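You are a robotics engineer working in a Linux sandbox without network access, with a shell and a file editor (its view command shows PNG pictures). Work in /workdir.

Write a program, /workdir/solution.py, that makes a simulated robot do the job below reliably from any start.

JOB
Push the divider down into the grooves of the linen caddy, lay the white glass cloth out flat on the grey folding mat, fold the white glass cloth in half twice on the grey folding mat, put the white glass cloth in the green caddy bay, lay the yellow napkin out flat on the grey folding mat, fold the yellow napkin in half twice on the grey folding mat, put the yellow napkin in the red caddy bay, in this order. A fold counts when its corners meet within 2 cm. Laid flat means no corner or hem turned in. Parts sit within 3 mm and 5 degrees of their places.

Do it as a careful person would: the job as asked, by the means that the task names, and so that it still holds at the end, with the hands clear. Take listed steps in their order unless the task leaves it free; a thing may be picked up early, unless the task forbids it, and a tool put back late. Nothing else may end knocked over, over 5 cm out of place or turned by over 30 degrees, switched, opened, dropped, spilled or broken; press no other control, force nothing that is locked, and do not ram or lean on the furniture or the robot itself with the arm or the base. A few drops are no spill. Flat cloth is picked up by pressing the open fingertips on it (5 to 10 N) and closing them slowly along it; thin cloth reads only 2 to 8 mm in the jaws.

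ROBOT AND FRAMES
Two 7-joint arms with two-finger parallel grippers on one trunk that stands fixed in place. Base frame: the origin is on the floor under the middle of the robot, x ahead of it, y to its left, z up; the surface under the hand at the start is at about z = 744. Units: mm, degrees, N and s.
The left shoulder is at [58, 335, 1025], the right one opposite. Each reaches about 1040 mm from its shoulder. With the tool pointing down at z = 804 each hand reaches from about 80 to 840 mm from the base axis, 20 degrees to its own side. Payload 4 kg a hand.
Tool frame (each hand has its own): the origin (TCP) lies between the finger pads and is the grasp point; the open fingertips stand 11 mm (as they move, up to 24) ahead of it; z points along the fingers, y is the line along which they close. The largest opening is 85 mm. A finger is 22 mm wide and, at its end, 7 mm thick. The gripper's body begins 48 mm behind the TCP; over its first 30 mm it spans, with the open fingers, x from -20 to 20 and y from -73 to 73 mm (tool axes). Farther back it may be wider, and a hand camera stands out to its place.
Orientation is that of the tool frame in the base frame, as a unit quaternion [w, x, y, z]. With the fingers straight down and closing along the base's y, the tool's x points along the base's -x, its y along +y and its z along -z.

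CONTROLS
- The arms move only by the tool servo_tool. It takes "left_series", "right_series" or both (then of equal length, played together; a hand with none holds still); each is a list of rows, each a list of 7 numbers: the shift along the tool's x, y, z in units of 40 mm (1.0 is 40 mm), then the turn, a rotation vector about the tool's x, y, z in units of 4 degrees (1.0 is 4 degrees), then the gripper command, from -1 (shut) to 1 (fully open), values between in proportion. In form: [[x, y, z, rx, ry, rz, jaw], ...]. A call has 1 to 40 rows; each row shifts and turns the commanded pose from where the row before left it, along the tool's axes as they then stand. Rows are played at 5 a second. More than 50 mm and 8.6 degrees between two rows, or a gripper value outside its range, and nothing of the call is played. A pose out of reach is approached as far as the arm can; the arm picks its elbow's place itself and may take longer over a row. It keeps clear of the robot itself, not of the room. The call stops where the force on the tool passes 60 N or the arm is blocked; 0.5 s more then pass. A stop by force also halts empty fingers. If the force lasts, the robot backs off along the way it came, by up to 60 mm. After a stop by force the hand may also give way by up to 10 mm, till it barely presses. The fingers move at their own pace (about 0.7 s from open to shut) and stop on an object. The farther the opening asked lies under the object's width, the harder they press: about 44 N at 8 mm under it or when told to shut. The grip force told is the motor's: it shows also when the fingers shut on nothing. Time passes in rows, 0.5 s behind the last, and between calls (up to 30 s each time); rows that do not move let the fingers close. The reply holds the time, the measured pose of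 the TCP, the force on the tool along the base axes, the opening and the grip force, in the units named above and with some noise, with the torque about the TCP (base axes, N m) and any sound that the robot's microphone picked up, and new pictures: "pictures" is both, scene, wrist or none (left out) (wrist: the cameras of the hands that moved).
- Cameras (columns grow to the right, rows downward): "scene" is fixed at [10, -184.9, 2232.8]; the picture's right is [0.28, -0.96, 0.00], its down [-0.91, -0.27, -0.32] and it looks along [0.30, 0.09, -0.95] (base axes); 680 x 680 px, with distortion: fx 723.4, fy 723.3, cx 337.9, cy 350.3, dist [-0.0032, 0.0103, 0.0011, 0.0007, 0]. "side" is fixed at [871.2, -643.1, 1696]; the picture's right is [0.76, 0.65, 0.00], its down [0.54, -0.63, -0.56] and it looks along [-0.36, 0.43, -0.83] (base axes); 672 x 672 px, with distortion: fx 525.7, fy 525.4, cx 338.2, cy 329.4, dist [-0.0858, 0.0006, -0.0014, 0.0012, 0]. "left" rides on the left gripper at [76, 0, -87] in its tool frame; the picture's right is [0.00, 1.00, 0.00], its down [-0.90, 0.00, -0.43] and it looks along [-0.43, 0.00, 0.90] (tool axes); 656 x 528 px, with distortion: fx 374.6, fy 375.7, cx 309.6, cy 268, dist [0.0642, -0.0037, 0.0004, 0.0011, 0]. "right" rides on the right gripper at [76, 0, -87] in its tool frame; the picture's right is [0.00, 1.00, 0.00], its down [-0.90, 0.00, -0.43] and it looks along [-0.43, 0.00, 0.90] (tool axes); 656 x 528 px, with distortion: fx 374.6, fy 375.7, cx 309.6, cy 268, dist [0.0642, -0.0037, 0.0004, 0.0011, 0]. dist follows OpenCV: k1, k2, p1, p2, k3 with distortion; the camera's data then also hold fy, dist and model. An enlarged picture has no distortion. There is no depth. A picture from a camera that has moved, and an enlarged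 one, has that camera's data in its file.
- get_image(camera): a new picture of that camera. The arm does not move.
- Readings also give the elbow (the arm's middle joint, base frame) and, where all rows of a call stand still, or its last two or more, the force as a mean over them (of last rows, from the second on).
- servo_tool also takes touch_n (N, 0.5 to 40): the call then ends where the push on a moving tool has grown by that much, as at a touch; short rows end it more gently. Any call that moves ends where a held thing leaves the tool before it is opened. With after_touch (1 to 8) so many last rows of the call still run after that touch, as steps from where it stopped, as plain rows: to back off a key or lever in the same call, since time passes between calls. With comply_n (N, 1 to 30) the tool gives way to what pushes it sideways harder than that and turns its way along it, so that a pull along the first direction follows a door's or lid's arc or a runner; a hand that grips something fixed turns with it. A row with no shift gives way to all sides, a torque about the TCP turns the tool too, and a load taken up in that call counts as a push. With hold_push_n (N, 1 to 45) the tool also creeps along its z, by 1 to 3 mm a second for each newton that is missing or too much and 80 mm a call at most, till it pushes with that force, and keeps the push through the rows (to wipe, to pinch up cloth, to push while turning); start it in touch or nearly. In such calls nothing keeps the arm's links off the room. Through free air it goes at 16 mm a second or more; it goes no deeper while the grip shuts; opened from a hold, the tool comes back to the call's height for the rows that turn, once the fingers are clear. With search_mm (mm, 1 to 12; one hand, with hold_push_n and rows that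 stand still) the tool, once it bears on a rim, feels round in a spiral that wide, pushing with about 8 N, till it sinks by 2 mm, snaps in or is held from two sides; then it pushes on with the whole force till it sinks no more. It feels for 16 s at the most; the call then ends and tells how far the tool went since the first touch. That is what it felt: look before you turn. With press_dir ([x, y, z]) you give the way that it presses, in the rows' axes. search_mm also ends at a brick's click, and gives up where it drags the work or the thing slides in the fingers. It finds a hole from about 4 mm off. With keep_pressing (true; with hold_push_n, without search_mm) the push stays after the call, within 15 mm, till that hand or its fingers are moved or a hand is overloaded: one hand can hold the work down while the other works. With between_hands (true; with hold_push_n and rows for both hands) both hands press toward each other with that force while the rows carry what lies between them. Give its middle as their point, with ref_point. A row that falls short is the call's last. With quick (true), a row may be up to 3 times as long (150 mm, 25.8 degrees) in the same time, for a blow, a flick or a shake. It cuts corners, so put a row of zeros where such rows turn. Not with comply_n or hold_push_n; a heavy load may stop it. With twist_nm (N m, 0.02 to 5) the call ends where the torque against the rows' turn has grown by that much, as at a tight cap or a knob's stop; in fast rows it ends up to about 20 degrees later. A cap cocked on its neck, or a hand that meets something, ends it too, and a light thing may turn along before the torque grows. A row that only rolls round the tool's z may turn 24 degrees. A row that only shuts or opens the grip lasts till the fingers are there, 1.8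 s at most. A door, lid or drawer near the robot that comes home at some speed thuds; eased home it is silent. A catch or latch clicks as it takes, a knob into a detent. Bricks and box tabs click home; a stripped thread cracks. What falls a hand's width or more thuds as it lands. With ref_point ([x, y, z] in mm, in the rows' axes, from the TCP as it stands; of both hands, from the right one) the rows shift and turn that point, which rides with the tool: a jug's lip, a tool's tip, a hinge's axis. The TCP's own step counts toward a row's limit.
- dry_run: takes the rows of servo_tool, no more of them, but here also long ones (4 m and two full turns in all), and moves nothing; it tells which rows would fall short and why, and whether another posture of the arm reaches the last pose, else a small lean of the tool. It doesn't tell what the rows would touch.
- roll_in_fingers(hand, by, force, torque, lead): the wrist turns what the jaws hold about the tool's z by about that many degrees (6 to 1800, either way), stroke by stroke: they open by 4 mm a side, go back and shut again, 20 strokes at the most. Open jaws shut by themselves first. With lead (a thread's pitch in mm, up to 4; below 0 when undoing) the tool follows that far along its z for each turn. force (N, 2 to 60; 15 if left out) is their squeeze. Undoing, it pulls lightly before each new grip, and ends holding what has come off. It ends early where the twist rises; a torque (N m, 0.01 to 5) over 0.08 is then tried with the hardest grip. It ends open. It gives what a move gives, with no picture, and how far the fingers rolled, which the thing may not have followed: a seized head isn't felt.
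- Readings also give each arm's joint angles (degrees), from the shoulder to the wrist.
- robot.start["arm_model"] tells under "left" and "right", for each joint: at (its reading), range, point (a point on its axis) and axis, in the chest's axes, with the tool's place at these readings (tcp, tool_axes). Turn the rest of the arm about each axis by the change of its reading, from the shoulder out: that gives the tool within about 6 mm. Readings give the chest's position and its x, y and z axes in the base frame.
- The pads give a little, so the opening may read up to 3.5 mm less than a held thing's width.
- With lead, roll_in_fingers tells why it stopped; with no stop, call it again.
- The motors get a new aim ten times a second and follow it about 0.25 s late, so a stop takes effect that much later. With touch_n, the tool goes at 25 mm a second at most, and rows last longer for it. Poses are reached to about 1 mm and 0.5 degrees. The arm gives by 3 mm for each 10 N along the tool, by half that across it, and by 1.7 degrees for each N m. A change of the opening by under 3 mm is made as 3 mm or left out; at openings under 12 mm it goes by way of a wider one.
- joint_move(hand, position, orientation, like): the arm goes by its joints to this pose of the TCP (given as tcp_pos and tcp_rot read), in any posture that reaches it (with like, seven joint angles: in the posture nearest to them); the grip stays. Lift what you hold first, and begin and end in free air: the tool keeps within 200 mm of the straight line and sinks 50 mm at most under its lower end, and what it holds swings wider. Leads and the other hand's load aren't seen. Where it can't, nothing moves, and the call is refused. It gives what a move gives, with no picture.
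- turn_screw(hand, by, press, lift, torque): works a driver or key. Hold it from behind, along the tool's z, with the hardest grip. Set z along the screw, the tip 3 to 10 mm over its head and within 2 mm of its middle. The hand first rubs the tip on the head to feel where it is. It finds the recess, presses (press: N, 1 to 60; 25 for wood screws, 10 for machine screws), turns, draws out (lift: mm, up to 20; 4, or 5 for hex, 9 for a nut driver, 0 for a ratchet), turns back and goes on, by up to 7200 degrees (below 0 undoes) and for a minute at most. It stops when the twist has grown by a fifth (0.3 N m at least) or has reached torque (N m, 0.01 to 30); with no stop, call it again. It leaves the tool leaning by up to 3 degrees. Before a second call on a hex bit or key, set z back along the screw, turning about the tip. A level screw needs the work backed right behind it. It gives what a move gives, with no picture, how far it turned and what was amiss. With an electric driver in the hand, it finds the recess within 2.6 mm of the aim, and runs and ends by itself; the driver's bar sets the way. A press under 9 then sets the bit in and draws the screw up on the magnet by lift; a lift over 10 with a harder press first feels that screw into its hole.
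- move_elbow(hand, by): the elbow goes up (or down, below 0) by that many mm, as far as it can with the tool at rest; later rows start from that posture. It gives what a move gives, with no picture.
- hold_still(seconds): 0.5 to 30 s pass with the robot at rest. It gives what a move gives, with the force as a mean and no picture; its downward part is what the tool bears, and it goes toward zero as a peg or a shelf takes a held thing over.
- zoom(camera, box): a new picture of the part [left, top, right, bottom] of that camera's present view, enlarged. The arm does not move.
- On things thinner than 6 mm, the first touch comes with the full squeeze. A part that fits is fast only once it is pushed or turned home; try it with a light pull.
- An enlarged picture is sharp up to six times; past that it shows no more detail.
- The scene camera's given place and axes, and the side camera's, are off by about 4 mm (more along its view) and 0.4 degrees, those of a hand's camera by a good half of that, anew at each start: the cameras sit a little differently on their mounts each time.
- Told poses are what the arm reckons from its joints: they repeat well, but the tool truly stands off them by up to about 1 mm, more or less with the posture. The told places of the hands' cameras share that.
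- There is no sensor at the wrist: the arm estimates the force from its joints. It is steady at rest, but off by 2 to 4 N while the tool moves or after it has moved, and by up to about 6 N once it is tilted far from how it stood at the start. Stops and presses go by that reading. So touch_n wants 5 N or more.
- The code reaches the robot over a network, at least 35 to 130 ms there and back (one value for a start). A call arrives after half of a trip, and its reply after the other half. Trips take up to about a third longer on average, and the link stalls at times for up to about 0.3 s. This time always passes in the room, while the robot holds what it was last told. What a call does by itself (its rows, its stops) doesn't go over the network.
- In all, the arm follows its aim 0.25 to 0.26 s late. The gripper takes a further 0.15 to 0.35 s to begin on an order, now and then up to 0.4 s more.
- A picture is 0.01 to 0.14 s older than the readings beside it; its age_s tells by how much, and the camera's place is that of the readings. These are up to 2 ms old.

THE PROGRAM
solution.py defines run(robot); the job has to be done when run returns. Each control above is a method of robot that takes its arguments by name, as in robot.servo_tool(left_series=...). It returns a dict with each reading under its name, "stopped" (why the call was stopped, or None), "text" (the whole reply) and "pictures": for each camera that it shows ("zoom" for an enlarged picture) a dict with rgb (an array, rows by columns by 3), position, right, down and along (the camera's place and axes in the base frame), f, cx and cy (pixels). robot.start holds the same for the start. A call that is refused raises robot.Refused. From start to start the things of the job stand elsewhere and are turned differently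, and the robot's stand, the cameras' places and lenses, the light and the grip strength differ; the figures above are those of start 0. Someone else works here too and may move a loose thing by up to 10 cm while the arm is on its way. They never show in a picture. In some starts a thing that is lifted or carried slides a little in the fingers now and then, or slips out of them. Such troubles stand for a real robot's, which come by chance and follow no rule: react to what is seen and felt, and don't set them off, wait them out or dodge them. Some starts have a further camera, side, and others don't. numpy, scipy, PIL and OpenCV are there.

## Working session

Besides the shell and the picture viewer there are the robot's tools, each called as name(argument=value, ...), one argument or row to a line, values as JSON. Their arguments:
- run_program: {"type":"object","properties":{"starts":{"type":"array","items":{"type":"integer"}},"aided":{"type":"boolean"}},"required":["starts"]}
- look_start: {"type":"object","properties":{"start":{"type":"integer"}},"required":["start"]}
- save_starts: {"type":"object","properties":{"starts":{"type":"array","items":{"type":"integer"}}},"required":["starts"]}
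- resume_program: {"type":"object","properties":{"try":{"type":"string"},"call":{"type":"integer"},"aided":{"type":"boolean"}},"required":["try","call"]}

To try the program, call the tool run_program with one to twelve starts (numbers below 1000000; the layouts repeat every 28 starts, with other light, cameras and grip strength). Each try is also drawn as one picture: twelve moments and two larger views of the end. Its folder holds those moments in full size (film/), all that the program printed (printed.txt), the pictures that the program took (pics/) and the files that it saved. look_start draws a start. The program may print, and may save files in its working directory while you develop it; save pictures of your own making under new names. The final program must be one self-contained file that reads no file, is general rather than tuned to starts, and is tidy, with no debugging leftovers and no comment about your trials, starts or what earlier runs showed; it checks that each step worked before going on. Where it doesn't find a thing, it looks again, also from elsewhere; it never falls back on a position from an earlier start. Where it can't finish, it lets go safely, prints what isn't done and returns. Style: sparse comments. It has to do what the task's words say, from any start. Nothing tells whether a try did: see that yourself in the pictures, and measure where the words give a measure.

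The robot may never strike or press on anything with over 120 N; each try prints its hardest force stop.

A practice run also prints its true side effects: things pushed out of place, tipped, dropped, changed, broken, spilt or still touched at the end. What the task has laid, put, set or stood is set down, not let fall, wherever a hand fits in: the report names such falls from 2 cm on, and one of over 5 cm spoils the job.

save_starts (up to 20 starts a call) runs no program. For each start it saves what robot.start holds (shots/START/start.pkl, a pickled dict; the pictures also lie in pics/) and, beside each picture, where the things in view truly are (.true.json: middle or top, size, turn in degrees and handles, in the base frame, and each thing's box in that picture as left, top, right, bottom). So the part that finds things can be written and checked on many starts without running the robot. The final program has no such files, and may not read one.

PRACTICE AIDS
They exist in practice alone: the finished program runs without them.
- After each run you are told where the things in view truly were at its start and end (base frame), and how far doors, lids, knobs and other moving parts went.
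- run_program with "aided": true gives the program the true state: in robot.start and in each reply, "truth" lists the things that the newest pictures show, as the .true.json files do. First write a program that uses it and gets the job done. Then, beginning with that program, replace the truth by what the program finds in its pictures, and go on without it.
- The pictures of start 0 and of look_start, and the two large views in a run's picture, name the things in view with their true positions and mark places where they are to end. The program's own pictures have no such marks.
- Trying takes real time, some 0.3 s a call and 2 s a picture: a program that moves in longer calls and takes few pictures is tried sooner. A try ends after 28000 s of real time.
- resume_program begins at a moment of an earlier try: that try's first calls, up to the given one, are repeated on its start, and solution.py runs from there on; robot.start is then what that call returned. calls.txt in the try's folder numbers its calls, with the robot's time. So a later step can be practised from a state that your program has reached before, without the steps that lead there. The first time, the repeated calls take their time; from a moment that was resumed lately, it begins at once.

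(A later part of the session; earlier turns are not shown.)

View /workdir/pics/m0.png

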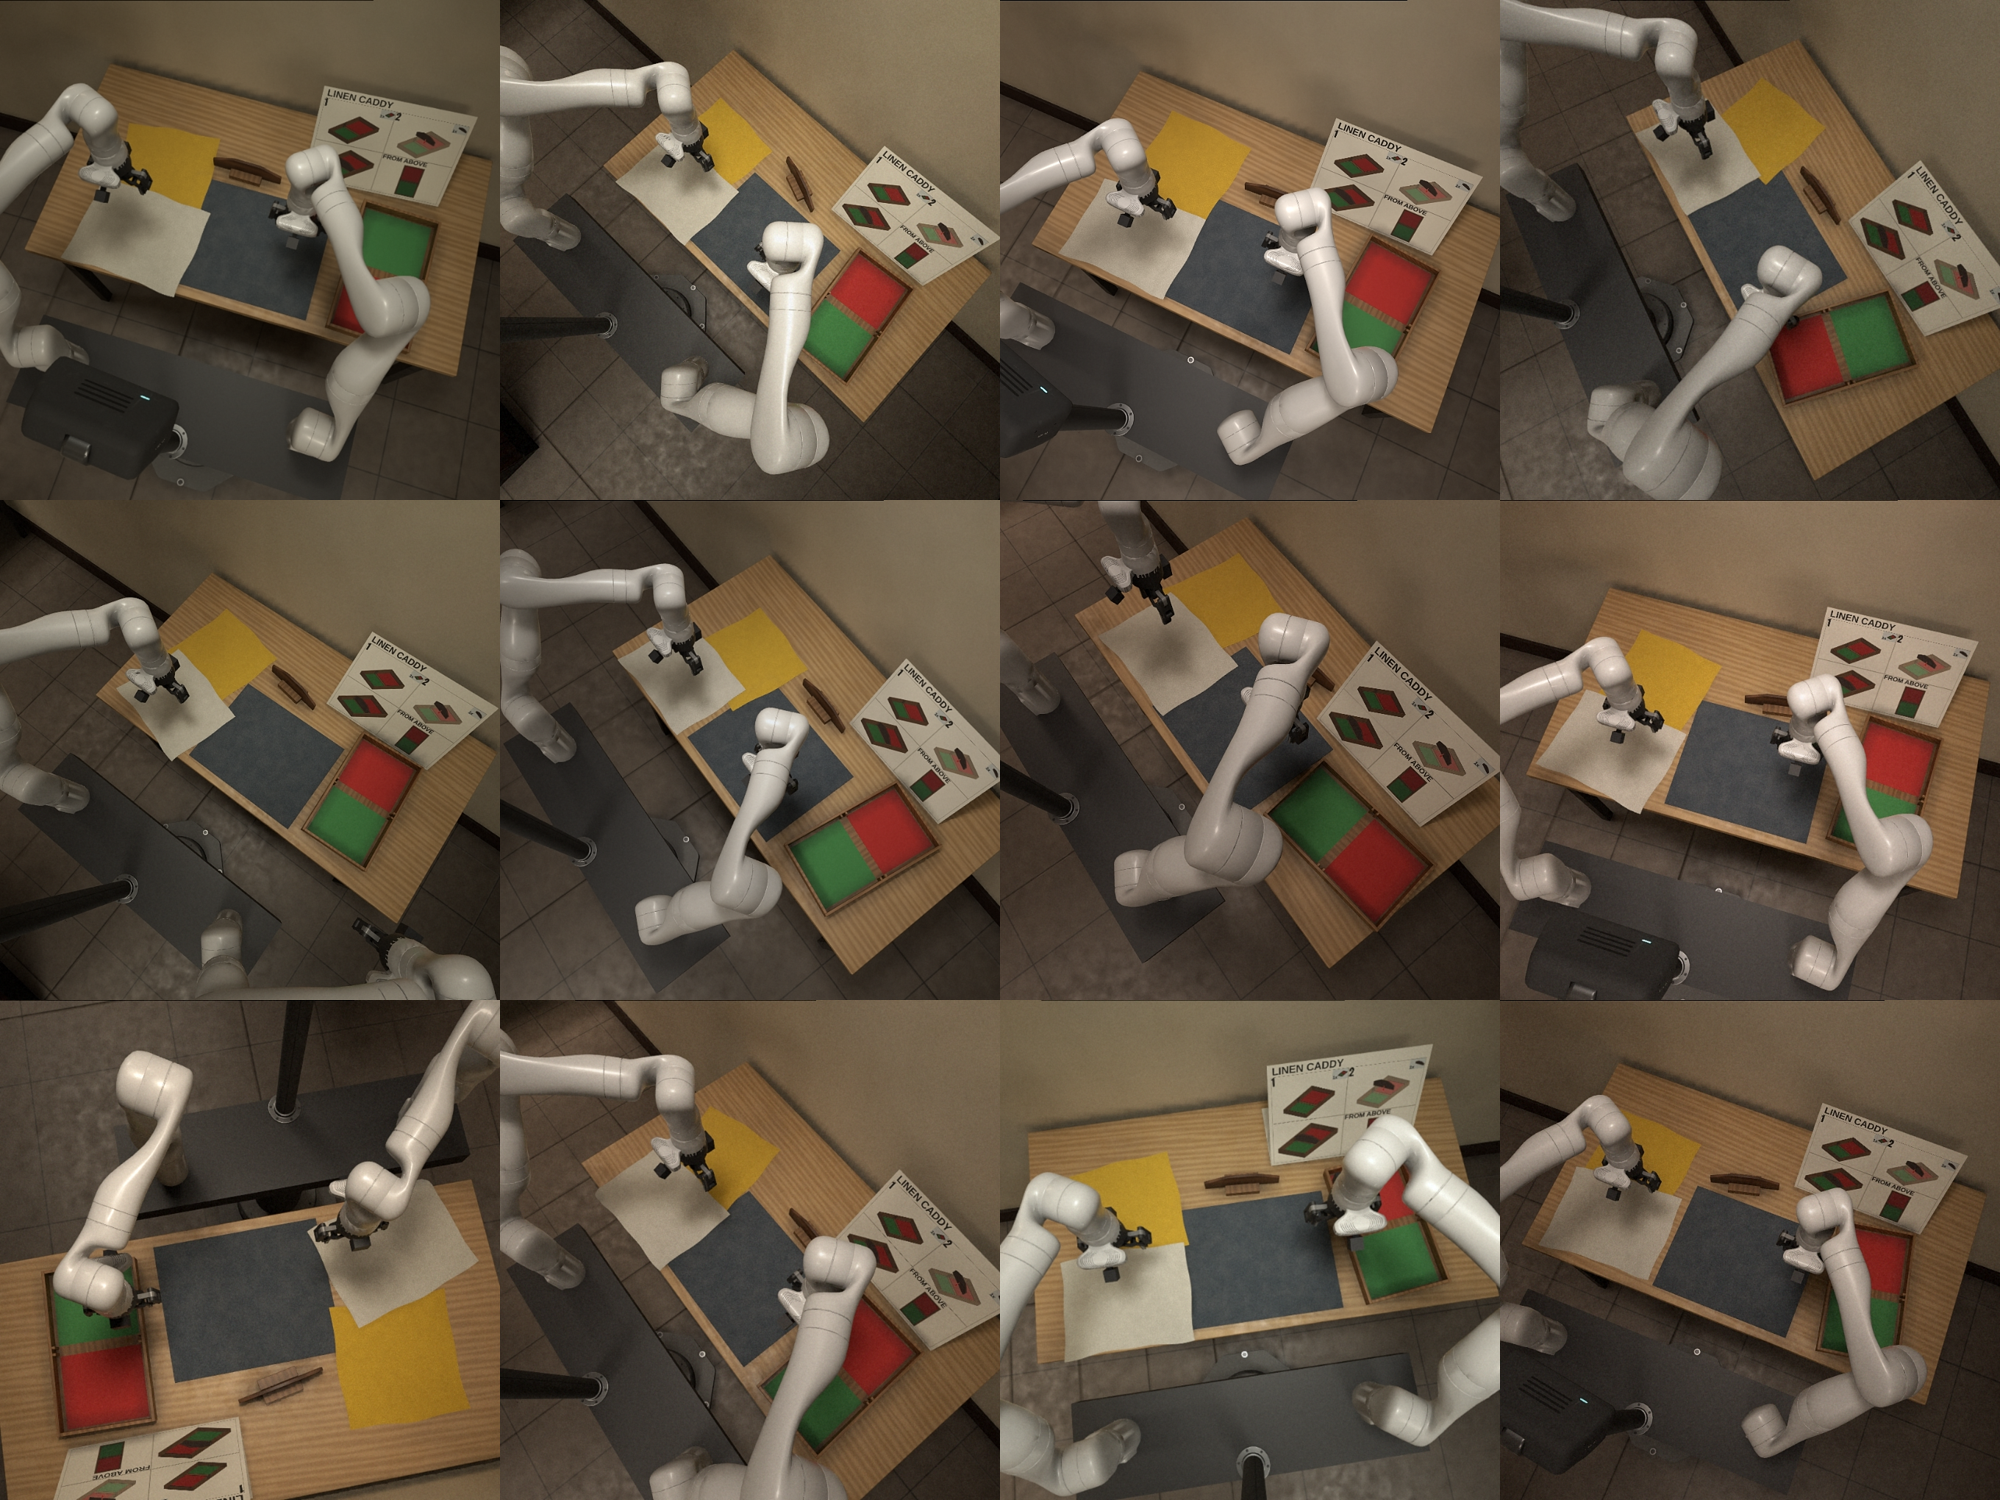

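```bash
cd /workdir; python3 -c "
import json,pickle,glob
for s in range(28):
    d=pickle.load(open(f'shots/{s}/start.pkl','rb'))
    T={}
    for f in glob.glob(f'shots/{s}/pics/*.true.json'):
        for t in json.load(open(f))['things']: T[t['name']]=t
    m=T['grey folding mat']; c=T['linen caddy']; dv=T['divider']; lf=T.get('leaflet')
    I=lambda v:[int(x) for x in v]
    print(s,len(d['pictures']),'mat',I(m['top']),m['yaw'],'cad',I(c['centre'][:2]),c['yaw'],'div',I(dv['centre'][:2]),dv['yaw'],'leaf',lf and (I(lf['centre'][:2]),lf['yaw']), 'R',I(d['right_tcp_pos']), len(T))
    if s>14:
      for n in ('white glass cloth','yellow napkin'):
        t=T[n];print('      ',n[:6],[I(c) for c in t['own_corners']],t['lies_open'],t['top_z'])
"
python3 -c "
from PIL import Image
W=Image.new('RGB',(4*450,4*450))
for i in range(16):
    s=12+i
    W.paste(Image.open(f'/workdir/shots/{s}/pics/000_scene.png').resize((450,450)),((i%4)*450,(i//4)*450))
W.save(f'/workdir/pics/m1.png')
"
```

```text
0 4 mat [535, -45, 744] -90.0 cad [555, -443] 88.0 div [758, 33] -91.0 leaf None R [517, -169, 1016] 8
1 4 mat [535, -195, 744] -90.0 cad [565, -583] -84.0 div [782, -137] -112.0 leaf None R [452, -301, 1056] 8
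2 4 mat [485, -145, 744] -90.0 cad [530, -530] -96.0 div [734, -129] -87.0 leaf None R [474, -264, 1062] 8
3 4 mat [585, -95, 744] -90.0 cad [620, -468] 78.0 div [817, -36] -87.0 leaf None R [494, -293, 999] 7
4 4 mat [585, -95, 744] -90.0 cad [644, -452] -87.0 div [837, -29] -100.0 leaf None R [294, -585, 1089] 7
5 4 mat [585, -95, 744] -90.0 cad [632, -492] -97.0 div [831, -66] -92.0 leaf None R [497, -219, 1040] 7
6 4 mat [485, -95, 744] -90.0 cad [518, -532] -173.0 div [746, -59] -74.0 leaf ([790, -409], -87.0) R [483, -246, 1069] 8
7 4 mat [535, -45, 744] -90.0 cad [581, -443] -95.0 div [755, -75] -82.0 leaf None R [515, -173, 1037] 8
8 4 mat [435, -195, 744] -90.0 cad [484, -579] -92.0 div [662, -155] -79.0 leaf ([814, -479], -90.0) R [442, -443, 1059] 9
9 4 mat [485, 5, 744] -90.0 cad [516, -378] -87.0 div [706, -34] -92.0 leaf ([857, -289], -92.0) R [498, -216, 1036] 9
10 4 mat [485, -95, 744] -90.0 cad [524, -465] -83.0 div [711, -80] -93.0 leaf None R [479, -256, 1077] 8
11 4 mat [485, -95, 744] -90.0 cad [528, -486] -80.0 div [715, -19] -75.0 leaf None R [469, -273, 1067] 8
12 4 mat [535, -45, 744] -90.0 cad [592, -418] -91.0 div [741, -45] -90.0 leaf None R [510, -187, 1032] 8
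13 4 mat [435, -95, 744] -90.0 cad [479, -484] -80.0 div [658, -112] -103.0 leaf ([814, -370], -90.0) R [484, -247, 1064] 9
14 4 mat [585, -145, 744] -90.0 cad [601, -518] -89.0 div [796, -82] -90.0 leaf None R [488, -239, 988] 8
15 4 mat [485, -45, 744] -90.0 cad [539, -430] -94.0 div [716, -49] -82.0 leaf ([864, -320], -90.0) R [506, -196, 1009] 9
       white  [[276, 507, 741], [258, 147, 726], [532, 120, 745], [554, 481, 742]] 1.0 746.0
       yellow [[506, 477, 741], [539, 177, 741], [842, 204, 741], [808, 505, 742]] 1.0 742.0
16 4 mat [485, 5, 744] -90.0 cad [524, -381] -95.0 div [694, -80] -91.0 leaf ([864, -266], -90.0) R [522, -148, 1006] 9
       white  [[321, 614, 741], [301, 254, 741], [580, 229, 743], [600, 590, 741]] 1.0 743.0
       yellow [[569, 553, 741], [491, 261, 741], [782, 176, 741], [861, 468, 742]] 1.0 746.0
17 4 mat [585, -95, 744] -90.0 cad [628, -486] -94.0 div [805, -118] -93.0 leaf None R [502, -207, 1017] 8
       white  [[377, 479, 741], [368, 118, 738], [648, 103, 748], [657, 464, 741]] 1.0 748.0
       yellow [[708, 495, 741], [590, 216, 741], [867, 93, 741], [985, 371, 742]] 1.0 742.0
18 4 mat [585, 5, 744] -90.0 cad [624, -434] -173.0 div [817, 83] -85.0 leaf None R [431, -159, 1067] 8
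       white  [[443, 619, 741], [355, 273, 716], [611, 186, 746], [710, 534, 741]] 1.0 747.0
       yellow [[679, 521, 741], [613, 225, 742], [908, 153, 741], [974, 448, 742]] 1.0 746.0
19 4 mat [535, -45, 744] -90.0 cad [573, -439] -93.0 div [757, 10] -94.0 leaf None R [417, -193, 1088] 8
       white  [[359, 527, 741], [326, 168, 740], [604, 133, 746], [637, 493, 742]] 1.0 747.0
       yellow [[613, 551, 741], [561, 253, 741], [859, 195, 741], [911, 493, 742]] 1.0 742.0
20 4 mat [535, -145, 744] -90.0 cad [579, -516] -94.0 div [764, -185] -90.0 leaf None R [455, -296, 1024] 8
       white  [[374, 427, 741], [334, 68, 742], [612, 29, 745], [650, 388, 741]] 1.0 747.0
       yellow [[562, 311, 741], [657, 24, 745], [947, 113, 741], [852, 400, 742]] 1.0 745.0
21 4 mat [535, -45, 744] -90.0 cad [595, -411] -89.0 div [765, 37] -94.0 leaf None R [518, -163, 994] 8
       white  [[304, 528, 712], [362, 175, 741], [638, 223, 742], [564, 577, 741]] 1.0 744.0
       yellow [[641, 505, 741], [538, 221, 741], [821, 112, 741], [924, 396, 742]] 1.0 746.0
22 4 mat [485, -95, 744] -90.0 cad [514, -555] -108.0 div [733, -21] -79.0 leaf ([862, -360], -89.0) R [491, -231, 1009] 9
       white  [[283, 473, 741], [257, 114, 722], [528, 79, 745], [561, 439, 742]] 1.0 745.0
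       yellow [[500, 443, 741], [486, 140, 741], [789, 120, 741], [803, 423, 742]] 1.0 742.0
23 4 mat [485, -95, 744] -90.0 cad [556, -523] -177.0 div [714, -54] -95.0 leaf ([844, -413], -86.0) R [471, -271, 1017] 9
       white  [[258, 462, 735], [334, 110, 747], [610, 161, 742], [532, 514, 741]] 1.0 747.0
       yellow [[517, 436, 741], [516, 134, 741], [819, 127, 741], [820, 429, 742]] 1.0 742.0
24 4 mat [485, -145, 744] -90.0 cad [523, -538] -86.0 div [714, -101] -97.0 leaf ([857, -443], -92.0) R [527, -422, 1017] 9
       white  [[253, 402, 716], [324, 52, 747], [599, 106, 743], [516, 458, 741]] 1.0 747.0
       yellow [[610, 397, 741], [523, 107, 741], [812, 14, 741], [899, 304, 742]] 1.0 746.0
25 4 mat [535, -45, 744] -90.0 cad [572, -447] 77.0 div [750, 44] -95.0 leaf None R [494, -227, 1029] 8
       white  [[346, 492, 741], [372, 132, 745], [652, 143, 748], [626, 503, 741]] 1.0 748.0
       yellow [[625, 453, 741], [547, 161, 745], [839, 77, 741], [917, 369, 742]] 1.0 745.0
26 4 mat [535, -45, 744] -90.0 cad [575, -459] -99.0 div [752, 35] -90.0 leaf None R [475, -263, 1086] 8
       white  [[362, 550, 741], [335, 190, 741], [613, 160, 748], [640, 520, 741]] 1.0 748.0
       yellow [[577, 486, 741], [568, 184, 741], [872, 169, 741], [880, 471, 742]] 1.0 742.0
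27 4 mat [435, -195, 744] -90.0 cad [493, -563] -89.0 div [647, -238] -97.0 leaf ([814, -470], -90.0) R [490, -438, 1063] 9
       white  [[206, 349, 729], [252, -8, 745], [530, 21, 747], [480, 379, 741]] 1.0 747.0
       yellow [[455, 306, 741], [426, 5, 745], [727, -31, 741], [757, 270, 742]] 1.0 746.0
```

View /workdir/pics/m1.png

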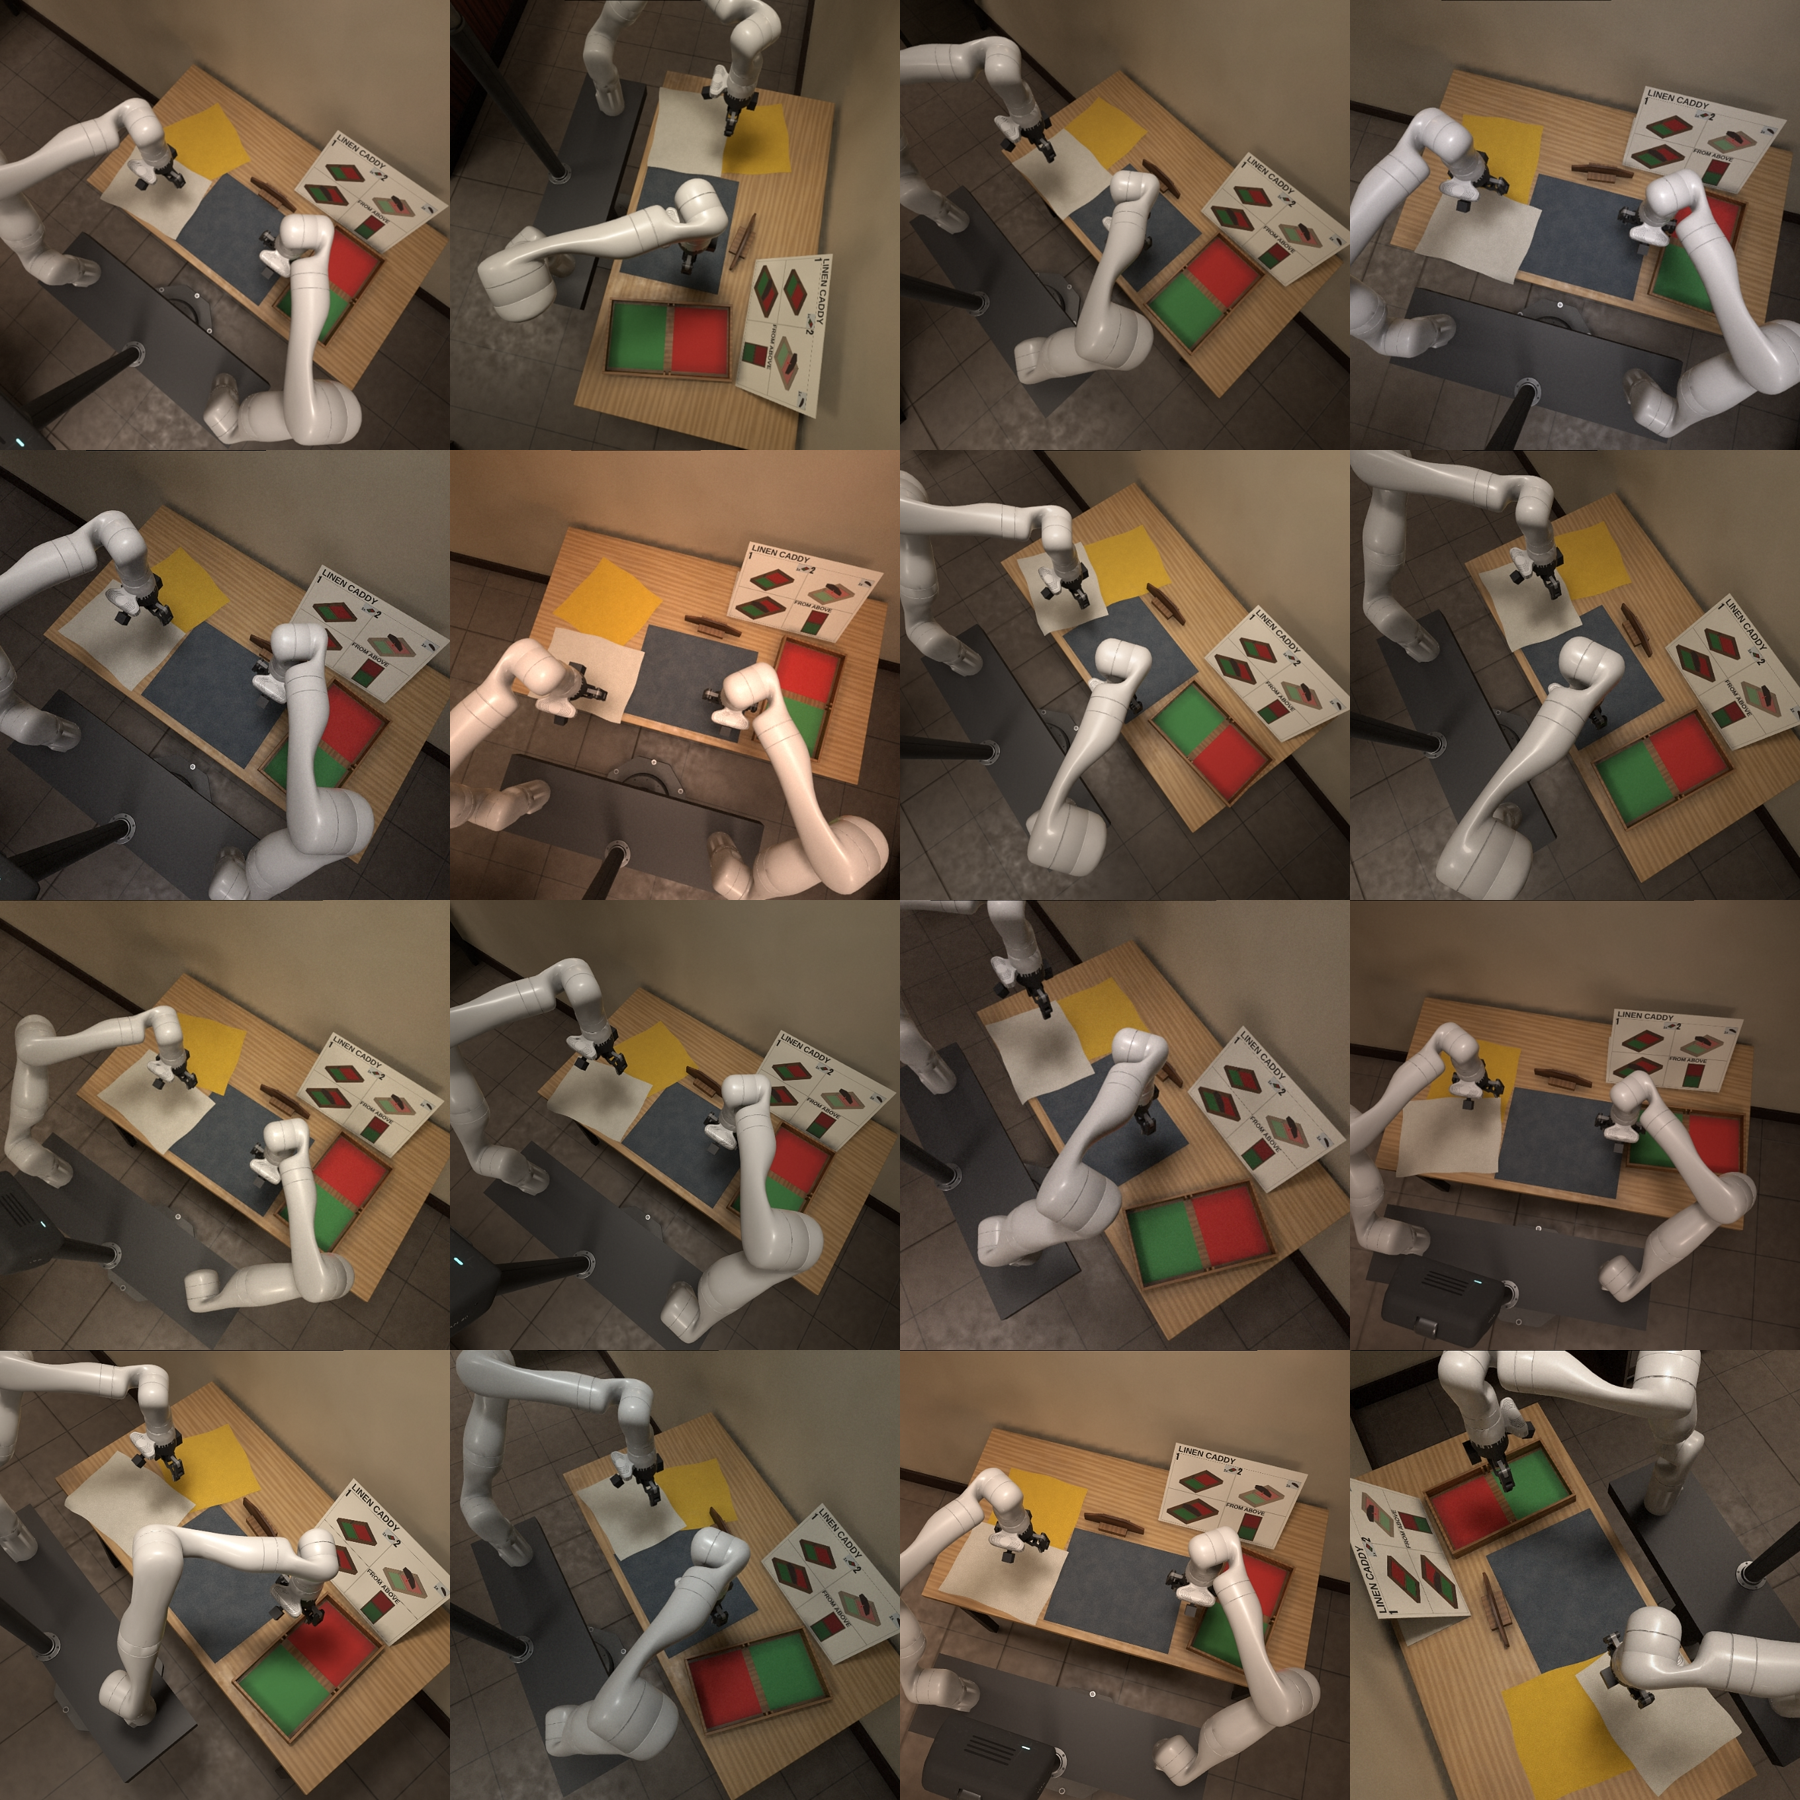

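```bash
mkdir -p /workdir/dev && cd /workdir && cat > dev/base0.py <<'EOF'
import math
import numpy as np
import cv2
from scipy.spatial.transform import Rotation as Rot

DOWN = np.diag([-1.0, 1.0, -1.0])
HANDS = ("left", "right")

def rot(yaw=0.0, pitch=0.0, roll=0.0):
    return Rot.from_euler("ZYX", [yaw, pitch, roll], degrees=True).as_matrix() @ DOWN

def jaw(mm):
    return float(np.clip(mm / 42.5 - 1, -1, 1))

class Bot:
    def __init__(s, robot):
        s.r = robot
        s.last = dict(robot.start)
        s.grip = {h: (1.0 if robot.start[h+"_width"] > 80 else jaw(robot.start[h+"_width"]) if robot.start[h+"_finger_force"]<5 else -1.0) for h in HANDS}
    def note(s, rep):
        s.last.update(rep)
        return rep
    def pos(s, h):
        return np.array(s.last[h + "_tcp_pos"], float)
    def ori(s, h):
        w, x, y, z = s.last[h + "_tcp_rot"]
        return Rot.from_quat([x, y, z, w]).as_matrix()
    def rows(s, h, poses):
        p, R = s.pos(h), s.ori(h)
        out = []
        for q, Q, g in poses:
            out.append([*(R.T @ (q - p) / 40), *(Rot.from_matrix(R.T @ Q).as_rotvec(degrees=True) / 4), g])
            p, R = q, Q
        return [[float(v) for v in r] for r in out]
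    def play(s, paths, **kw):
        n = max(len(v) for v in paths.values())
        paths = {h: list(v) + [v[-1]] * (n - len(v)) for h, v in paths.items()}
        for i in range(0, n, 40):
            a = {h + "_series": s.rows(h, v[i:i + 40]) for h, v in paths.items()}
            rep = s.note(s.r.servo_tool(**a, **kw))
            for h, v in paths.items():
                s.grip[h] = v[i:i + 40][-1][2]
            if rep["stopped"]:
                break
        return rep
    def go(s, goals, step=40, turn=8, **kw):
        legs = {}
        for h, g in goals.items():
            p, R = s.pos(h), s.ori(h)
            q = p if g[0] is None else np.array(g[0], float)
            Q = R if len(g) < 2 or g[1] is None else g[1]
            j = s.grip[h] if len(g) < 3 else g[2]
            legs[h] = (p, R, q, Rot.from_matrix(R.T @ Q).as_rotvec(), j)
        n = max(max(1, math.ceil(np.linalg.norm(q - p) / step), math.ceil(np.degrees(np.linalg.norm(w)) / turn)) for p, R, q, w, j in legs.values())
        return s.play({h: [(p + (q - p) * k / n, R @ Rot.from_rotvec(w * k / n).as_matrix(), j) for k in range(1, n + 1)] for h, (p, R, q, w, j) in legs.items()}, **kw)
    def pic(s, cam):
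        return s.note(s.r.get_image(camera=cam))["pictures"][cam]
    def show(s, tag=""):
        for h in HANDS:
            print(tag, h, s.last["clock"], s.pos(h), "F", s.last[h + "_ft_force"], "w", s.last[h + "_width"], s.last[h + "_finger_force"], s.last[h + "_joint angles"], s.last["stopped"])
EOF
cat > dev/e1.py <<'EOF'
import time
def run(robot):
    b = Bot(robot)
    T = {t['name']: t for t in robot.start['truth']}
    print(list(T))
    t0=time.time()
    r = robot.zoom(camera='scene', box=[420,110,650,290]); print(r['text']); print({k:v for k,v in r['pictures']['zoom'].items() if k!='rgb'}, r['pictures']['zoom']['rgb'].shape)
    d = np.array(T['divider']['centre']); c = np.array(T['linen caddy']['centre'])
    r = b.go({'left': ([450,500,1050], rot(0)), 'right': ([d[0]-100,d[1],920], rot(0))}); print(r['text'])
    b.pic('right')
    r = b.go({'right': ([c[0]-20,c[1],960], rot(0))}); b.show()
    b.pic('right')
    r = b.go({'right': ([c[0],c[1]+100,850], rot(0))}); b.show()
    b.pic('right')
    r = b.go({'right': ([c[0],c[1],850], rot(-90))}); b.show()
    b.pic('right')
    r = robot.dry_run(right_series=[[0,0,0,0,0,-40,1]]); print(r)
    print(time.time()-t0)
EOF
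cat dev/base0.py dev/e1.py > solution.py
```

```text
(no output)
```

run_program(
  starts=[0],
  aided=true,
)

```text
start 0: the program ran to its end; ended at 11 s after 10 calls; force stops 0; side effects: none; picture: runs/003_start0/film.png
truly, at the start (base frame, mm): linen caddy middle [555.0, -443.0, 761.0], turned 88.0 degrees; divider middle [758.0, 33.0, 781.0], turned -91.0 degrees; white glass cloth middle [471.0, 290.0, 742.0], its own corners [[336.0, 484.0, 741.0], [319.0, 124.0, 738.0], [597.0, 101.0, 745.0], [615.0, 462.0, 741.0]], 100% lying open; grey folding mat top [535.0, -45.0, 744.0], turned -90.0 degrees; green caddy bay top [655.0, -447.0, 747.0], turned 88.0 degrees; yellow napkin middle [695.0, 288.0, 741.0], its own corners [[524.0, 430.0, 741.0], [553.0, 129.0, 745.0], [856.0, 152.0, 741.0], [826.0, 453.0, 742.0]], 100% lying open; red caddy bay top [455.0, -439.0, 747.0], turned 88.0 degrees; slotted rest middle [758.0, 33.0, 752.0], turned -91.0 degrees
truly, at the end (base frame, mm): linen caddy middle [555.0, -443.0, 761.0], turned 88.0 degrees; divider middle [758.0, 33.0, 781.0], turned -91.0 degrees; white glass cloth middle [471.0, 290.0, 742.0], its own corners [[336.0, 484.0, 741.0], [319.0, 124.0, 738.0], [597.0, 101.0, 745.0], [615.0, 462.0, 741.0]], 100% lying open; grey folding mat top [535.0, -45.0, 744.0], turned -90.0 degrees; green caddy bay top [655.0, -447.0, 747.0], turned 88.0 degrees; yellow napkin middle [695.0, 288.0, 741.0], its own corners [[524.0, 430.0, 741.0], [553.0, 129.0, 745.0], [856.0, 152.0, 741.0], [826.0, 453.0, 742.0]], 100% lying open; red caddy bay top [455.0, -439.0, 747.0], turned 88.0 degrees; leaflet middle [904.0, -344.0, 873.0], turned -87.0 degrees
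 [[1.0, 0.0001, 0.0], [-0.0001, 1.0, 0.0], [0.0, 0.0, 1.0]]
 left 5.8 [ 451.1  500.1 1050.1] F [0.0, -0.6, 0.2] w 85.2 0.0 [-65.9, 31.9, -70.7, 84.4, 29.9, 84.9, 175.2] None
 right 5.8 [ 535.8 -443.6  959.7] F [-2.7, 0.5, 0.5] w 85.2 0.0 [-41.9, 36.8, -48.5, 84.1, 28.0, 71.4, 170.3] None
 left 7.6 [ 450.9  500.1 1050.2] F [0.0, -1.1, 0.7] w 85.2 0.0 [-65.9, 31.8, -70.7, 84.5, 29.9, 84.9, 175.2] None
 right 7.6 [ 554.7 -343.   848.9] F [0.5, -2.9, -0.2] w 85.2 0.1 [-26.5, 45.0, -42.4, 91.5, 34.5, 57.5, 153.3] None
 left 10.7 [ 451.   500.  1050.1] F [-0.4, -0.5, 0.8] w 85.2 0.1 [-65.9, 31.9, -70.7, 84.5, 29.9, 84.9, 175.2] None
 right 10.7 [ 555.  -443.3  850.2] F [0.1, -2.0, 0.7] w 85.2 0.2 [-25.1, 40.3, -19.9, 89.3, 15.9, 53.2, 89.9] None
{'stopped': None, 'text': 'right hand would fall short: row 1 (row 1: joint 7 at its end (1 is at the shoulder); short by 0.0 mm and 31.0 degrees; another posture of the arm reaches the last pose)', 'right hand would fall short': 'row 1 (row 1: joint 7 at its end (1 is at the shoulder); short by 0.0 mm and 31.0 degrees; another posture of the arm reaches the last pose)', 'truth': [{'name': 'linen caddy', 'centre': [555.0, -443.0, 761.0], 'size': [236.0, 406.0, 42.0], 'yaw': 88.0, 'tilt': 0, 'foot_top_z': [740.0, 782.0]}, {'name': 'divider', 'centre': [758.0, 33.0, 781.0], 'size': [218.0, 8.0, 70.0], 'yaw': -91.0, 'tilt': 0, 'foot_top_z': [746.0, 816.0]}, {'name': 'white glass cloth', 'centre': [471.0, 290.0, 742.0], 'corners': [[319.0, 124.0, 738.0], [597.0, 101.0, 745.0], [615.0, 462.0, 741.0], [336.0, 484.0, 741.0]], 'top_z': 746.0, 'own_corners': [[336.0, 484.0, 741.0], [319.0, 124.0, 738.0], [597.0, 101.0, 745.0], [615.0, 462.0, 741.0]], 'lies_open': 1.0}, {'name': 'grey folding mat', 'top': [535.0, -45.0, 744.0], 'size': [430.0, 350.0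], 'yaw': -90.0}, {'name': 'green caddy bay', 'top': [655.0, -447.0, 747.0], 'size': [214.0, 186.0], 'yaw': 88.0}, {'name': 'yellow napkin', 'centre': [695.0, 288.0, 741.0], 'corners': [[524.0, 430.0, 741.0], [553.0, 129.0, 745.0], [856.0, 152.0, 741.0], [826.0, 453.0, 742.0]], 'top_z': 745.0, 'own_corners': [[524.0, 430.0, 741.0], [553.0, 129.0, 745.0], [856.0, 152.0, 741.0], [826.0, 453.0, 742.0]], 'lies_open': 1.0}, {'name': 'red caddy bay', 'top': [455.0, -439.0, 747.0], 'size': [214.0, 186.0], 'yaw': 88.0}, {'name': 'leaflet', 'centre': [904.0, -344.0, 873.0], 'size': [420.0, 193.0, 265.0], 'yaw': -87.0, 'tilt': 0, 'foot_top_z': [740.0, 1005.0]}], 'pictures': {}}
14.14052963256836
```

```bash
cd /workdir; ls -R runs/003_start0; cat runs/003_start0/calls.txt | cut -c1-200; head -60 runs/003_start0/printed.txt | cut -c1-300
```

```text
runs/003_start0:
calls.txt
film
film.png
pics
printed.txt
solution.py

runs/003_start0/film:
00_0s.png
01_0s.png
02_6s.png
03_6s.png
04_6s.png
05_6s.png
06_11s.png
07_11s.png
08_11s.png
09_11s.png
10_11s.png
11_11s.png

runs/003_start0/pics:
000_left.json
000_left.png
000_right.json
000_right.png
000_scene.json
000_scene.png
000_side.json
000_side.png
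001_zoom.json
001_zoom.png
003_right.json
003_right.png
006_right.json
006_right.png
008_right.json
008_right.png
010_right.json
010_right.png
1 0.1 s zoom
2 2.3 s servo_tool
3 2.4 s get_image
4 5.8 s servo_tool
5 5.9 s get_image
6 7.6 s servo_tool
7 7.7 s get_image
8 10.7 s servo_tool
9 10.8 s get_image
10 10.9 s dry_run
['linen caddy', 'divider', 'white glass cloth', 'grey folding mat', 'green caddy bay', 'yellow napkin', 'red caddy bay', 'slotted rest']
2.96 times; it has an f, cx and cy of its own
{'position': array([  10. , -184.9, 2232.8]), 'right': array([ 0.2818, -0.9595,  0.    ]), 'down': array([-0.9104, -0.2673, -0.3157]), 'along': array([ 0.3029,  0.0889, -0.9489]), 'f': 2139.8, 'cx': -242.9, 'cy': 785.0, 'age_s': 0.097} (680, 680, 3)
clock: 2.3
left_tcp_pos: [451.1, 499.8, 1050.2]
left_tcp_rot: [0.0, 0.0, 1.0, -0.002]
left_ft_force: [-0.9, -0.3, 0.9]
left_moment: [0.03, -0.21, 0.09]
left_width: 85.2
left_finger_force: 0.1
left_joint angles: [-66.1, 31.8, -70.9, 84.6, 29.9, 84.7, 175.3]
left_elbow: [139.2, 532.0, 1385.0]
right_tcp_pos: [658.2, 32.9, 919.9]
right_tcp_rot: [-0.001, 0.001, 1.0, -0.001]
right_ft_force: [-0.9, -2.3, 1.7]
right_moment: [0.3, -0.43, -0.29]
right_width: 85.2
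right_finger_force: 0.1
right_joint angles: [28.0, 69.3, -32.8, 13.7, 31.0, 99.2, 144.4]
right_elbow: [409.0, -150.9, 1177.1]
left joints allow a turn about the tool's z of: [30.0, -360.0]
right joints allow a turn about the tool's z of: [320.0, -30.0]
chest position: [0.2, -0.0, 1024.7]
chest axes: [[1.0, 0.0001, 0.0], [-0.0001, 1.0, 0.0], [0.0, 0.0, 1.0]]
 left 5.8 [ 451.1  500.1 1050.1] F [0.0, -0.6, 0.2] w 85.2 0.0 [-65.9, 31.9, -70.7, 84.4, 29.9, 84.9, 175.2] None
 right 5.8 [ 535.8 -443.6  959.7] F [-2.7, 0.5, 0.5] w 85.2 0.0 [-41.9, 36.8, -48.5, 84.1, 28.0, 71.4, 170.3] None
 left 7.6 [ 450.9  500.1 1050.2] F [0.0, -1.1, 0.7] w 85.2 0.0 [-65.9, 31.8, -70.7, 84.5, 29.9, 84.9, 175.2] None
 right 7.6 [ 554.7 -343.   848.9] F [0.5, -2.9, -0.2] w 85.2 0.1 [-26.5, 45.0, -42.4, 91.5, 34.5, 57.5, 153.3] None
 left 10.7 [ 451.   500.  1050.1] F [-0.4, -0.5, 0.8] w 85.2 0.1 [-65.9, 31.9, -70.7, 84.5, 29.9, 84.9, 175.2] None
 right 10.7 [ 555.  -443.3  850.2] F [0.1, -2.0, 0.7] w 85.2 0.2 [-25.1, 40.3, -19.9, 89.3, 15.9, 53.2, 89.9] None
{'stopped': None, 'text': 'right hand would fall short: row 1 (row 1: joint 7 at its end (1 is at the shoulder); short by 0.0 mm and 31.0 degrees; another posture of the arm reaches the last pose)', 'right hand would fall short': 'row 1 (row 1: joint 7 at its end (1 is at the shoulder); short by 0.0
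14.14052963256836
```

```bash
cd /workdir; cat > dev/mont.py <<'EOF'
import sys,glob
from PIL import Image, ImageDraw
def mont(files,out,cols=3,w=None):
    ims=[Image.open(f).convert('RGB') for f in files]
    w=w or max(i.width for i in ims)
    ims=[i.resize((w,int(i.height*w/i.width)),Image.LANCZOS) for i in ims]
    h=max(i.height for i in ims); rows=(len(ims)+cols-1)//cols
    W=Image.new('RGB',(cols*w,rows*h))
    for k,(i,f) in enumerate(zip(ims,files)):
        ImageDraw.Draw(i).text((3,3),'/'.join(f.split('/')[-3::2]) if '/pics/' in f else '/'.join(f.split('/')[-2:]),fill=(0,255,255))
        W.paste(i,((k%cols)*w,(k//cols)*h))
    W.save(out)
if __name__=='__main__':
    mont(sys.argv[3:],'/workdir/pics/m.png',int(sys.argv[1]),int(sys.argv[2]))
EOF
python3 dev/mont.py 3 656 runs/003_start0/pics/00[1368]*.png runs/003_start0/pics/010*.png
```

```text
(no output)
```

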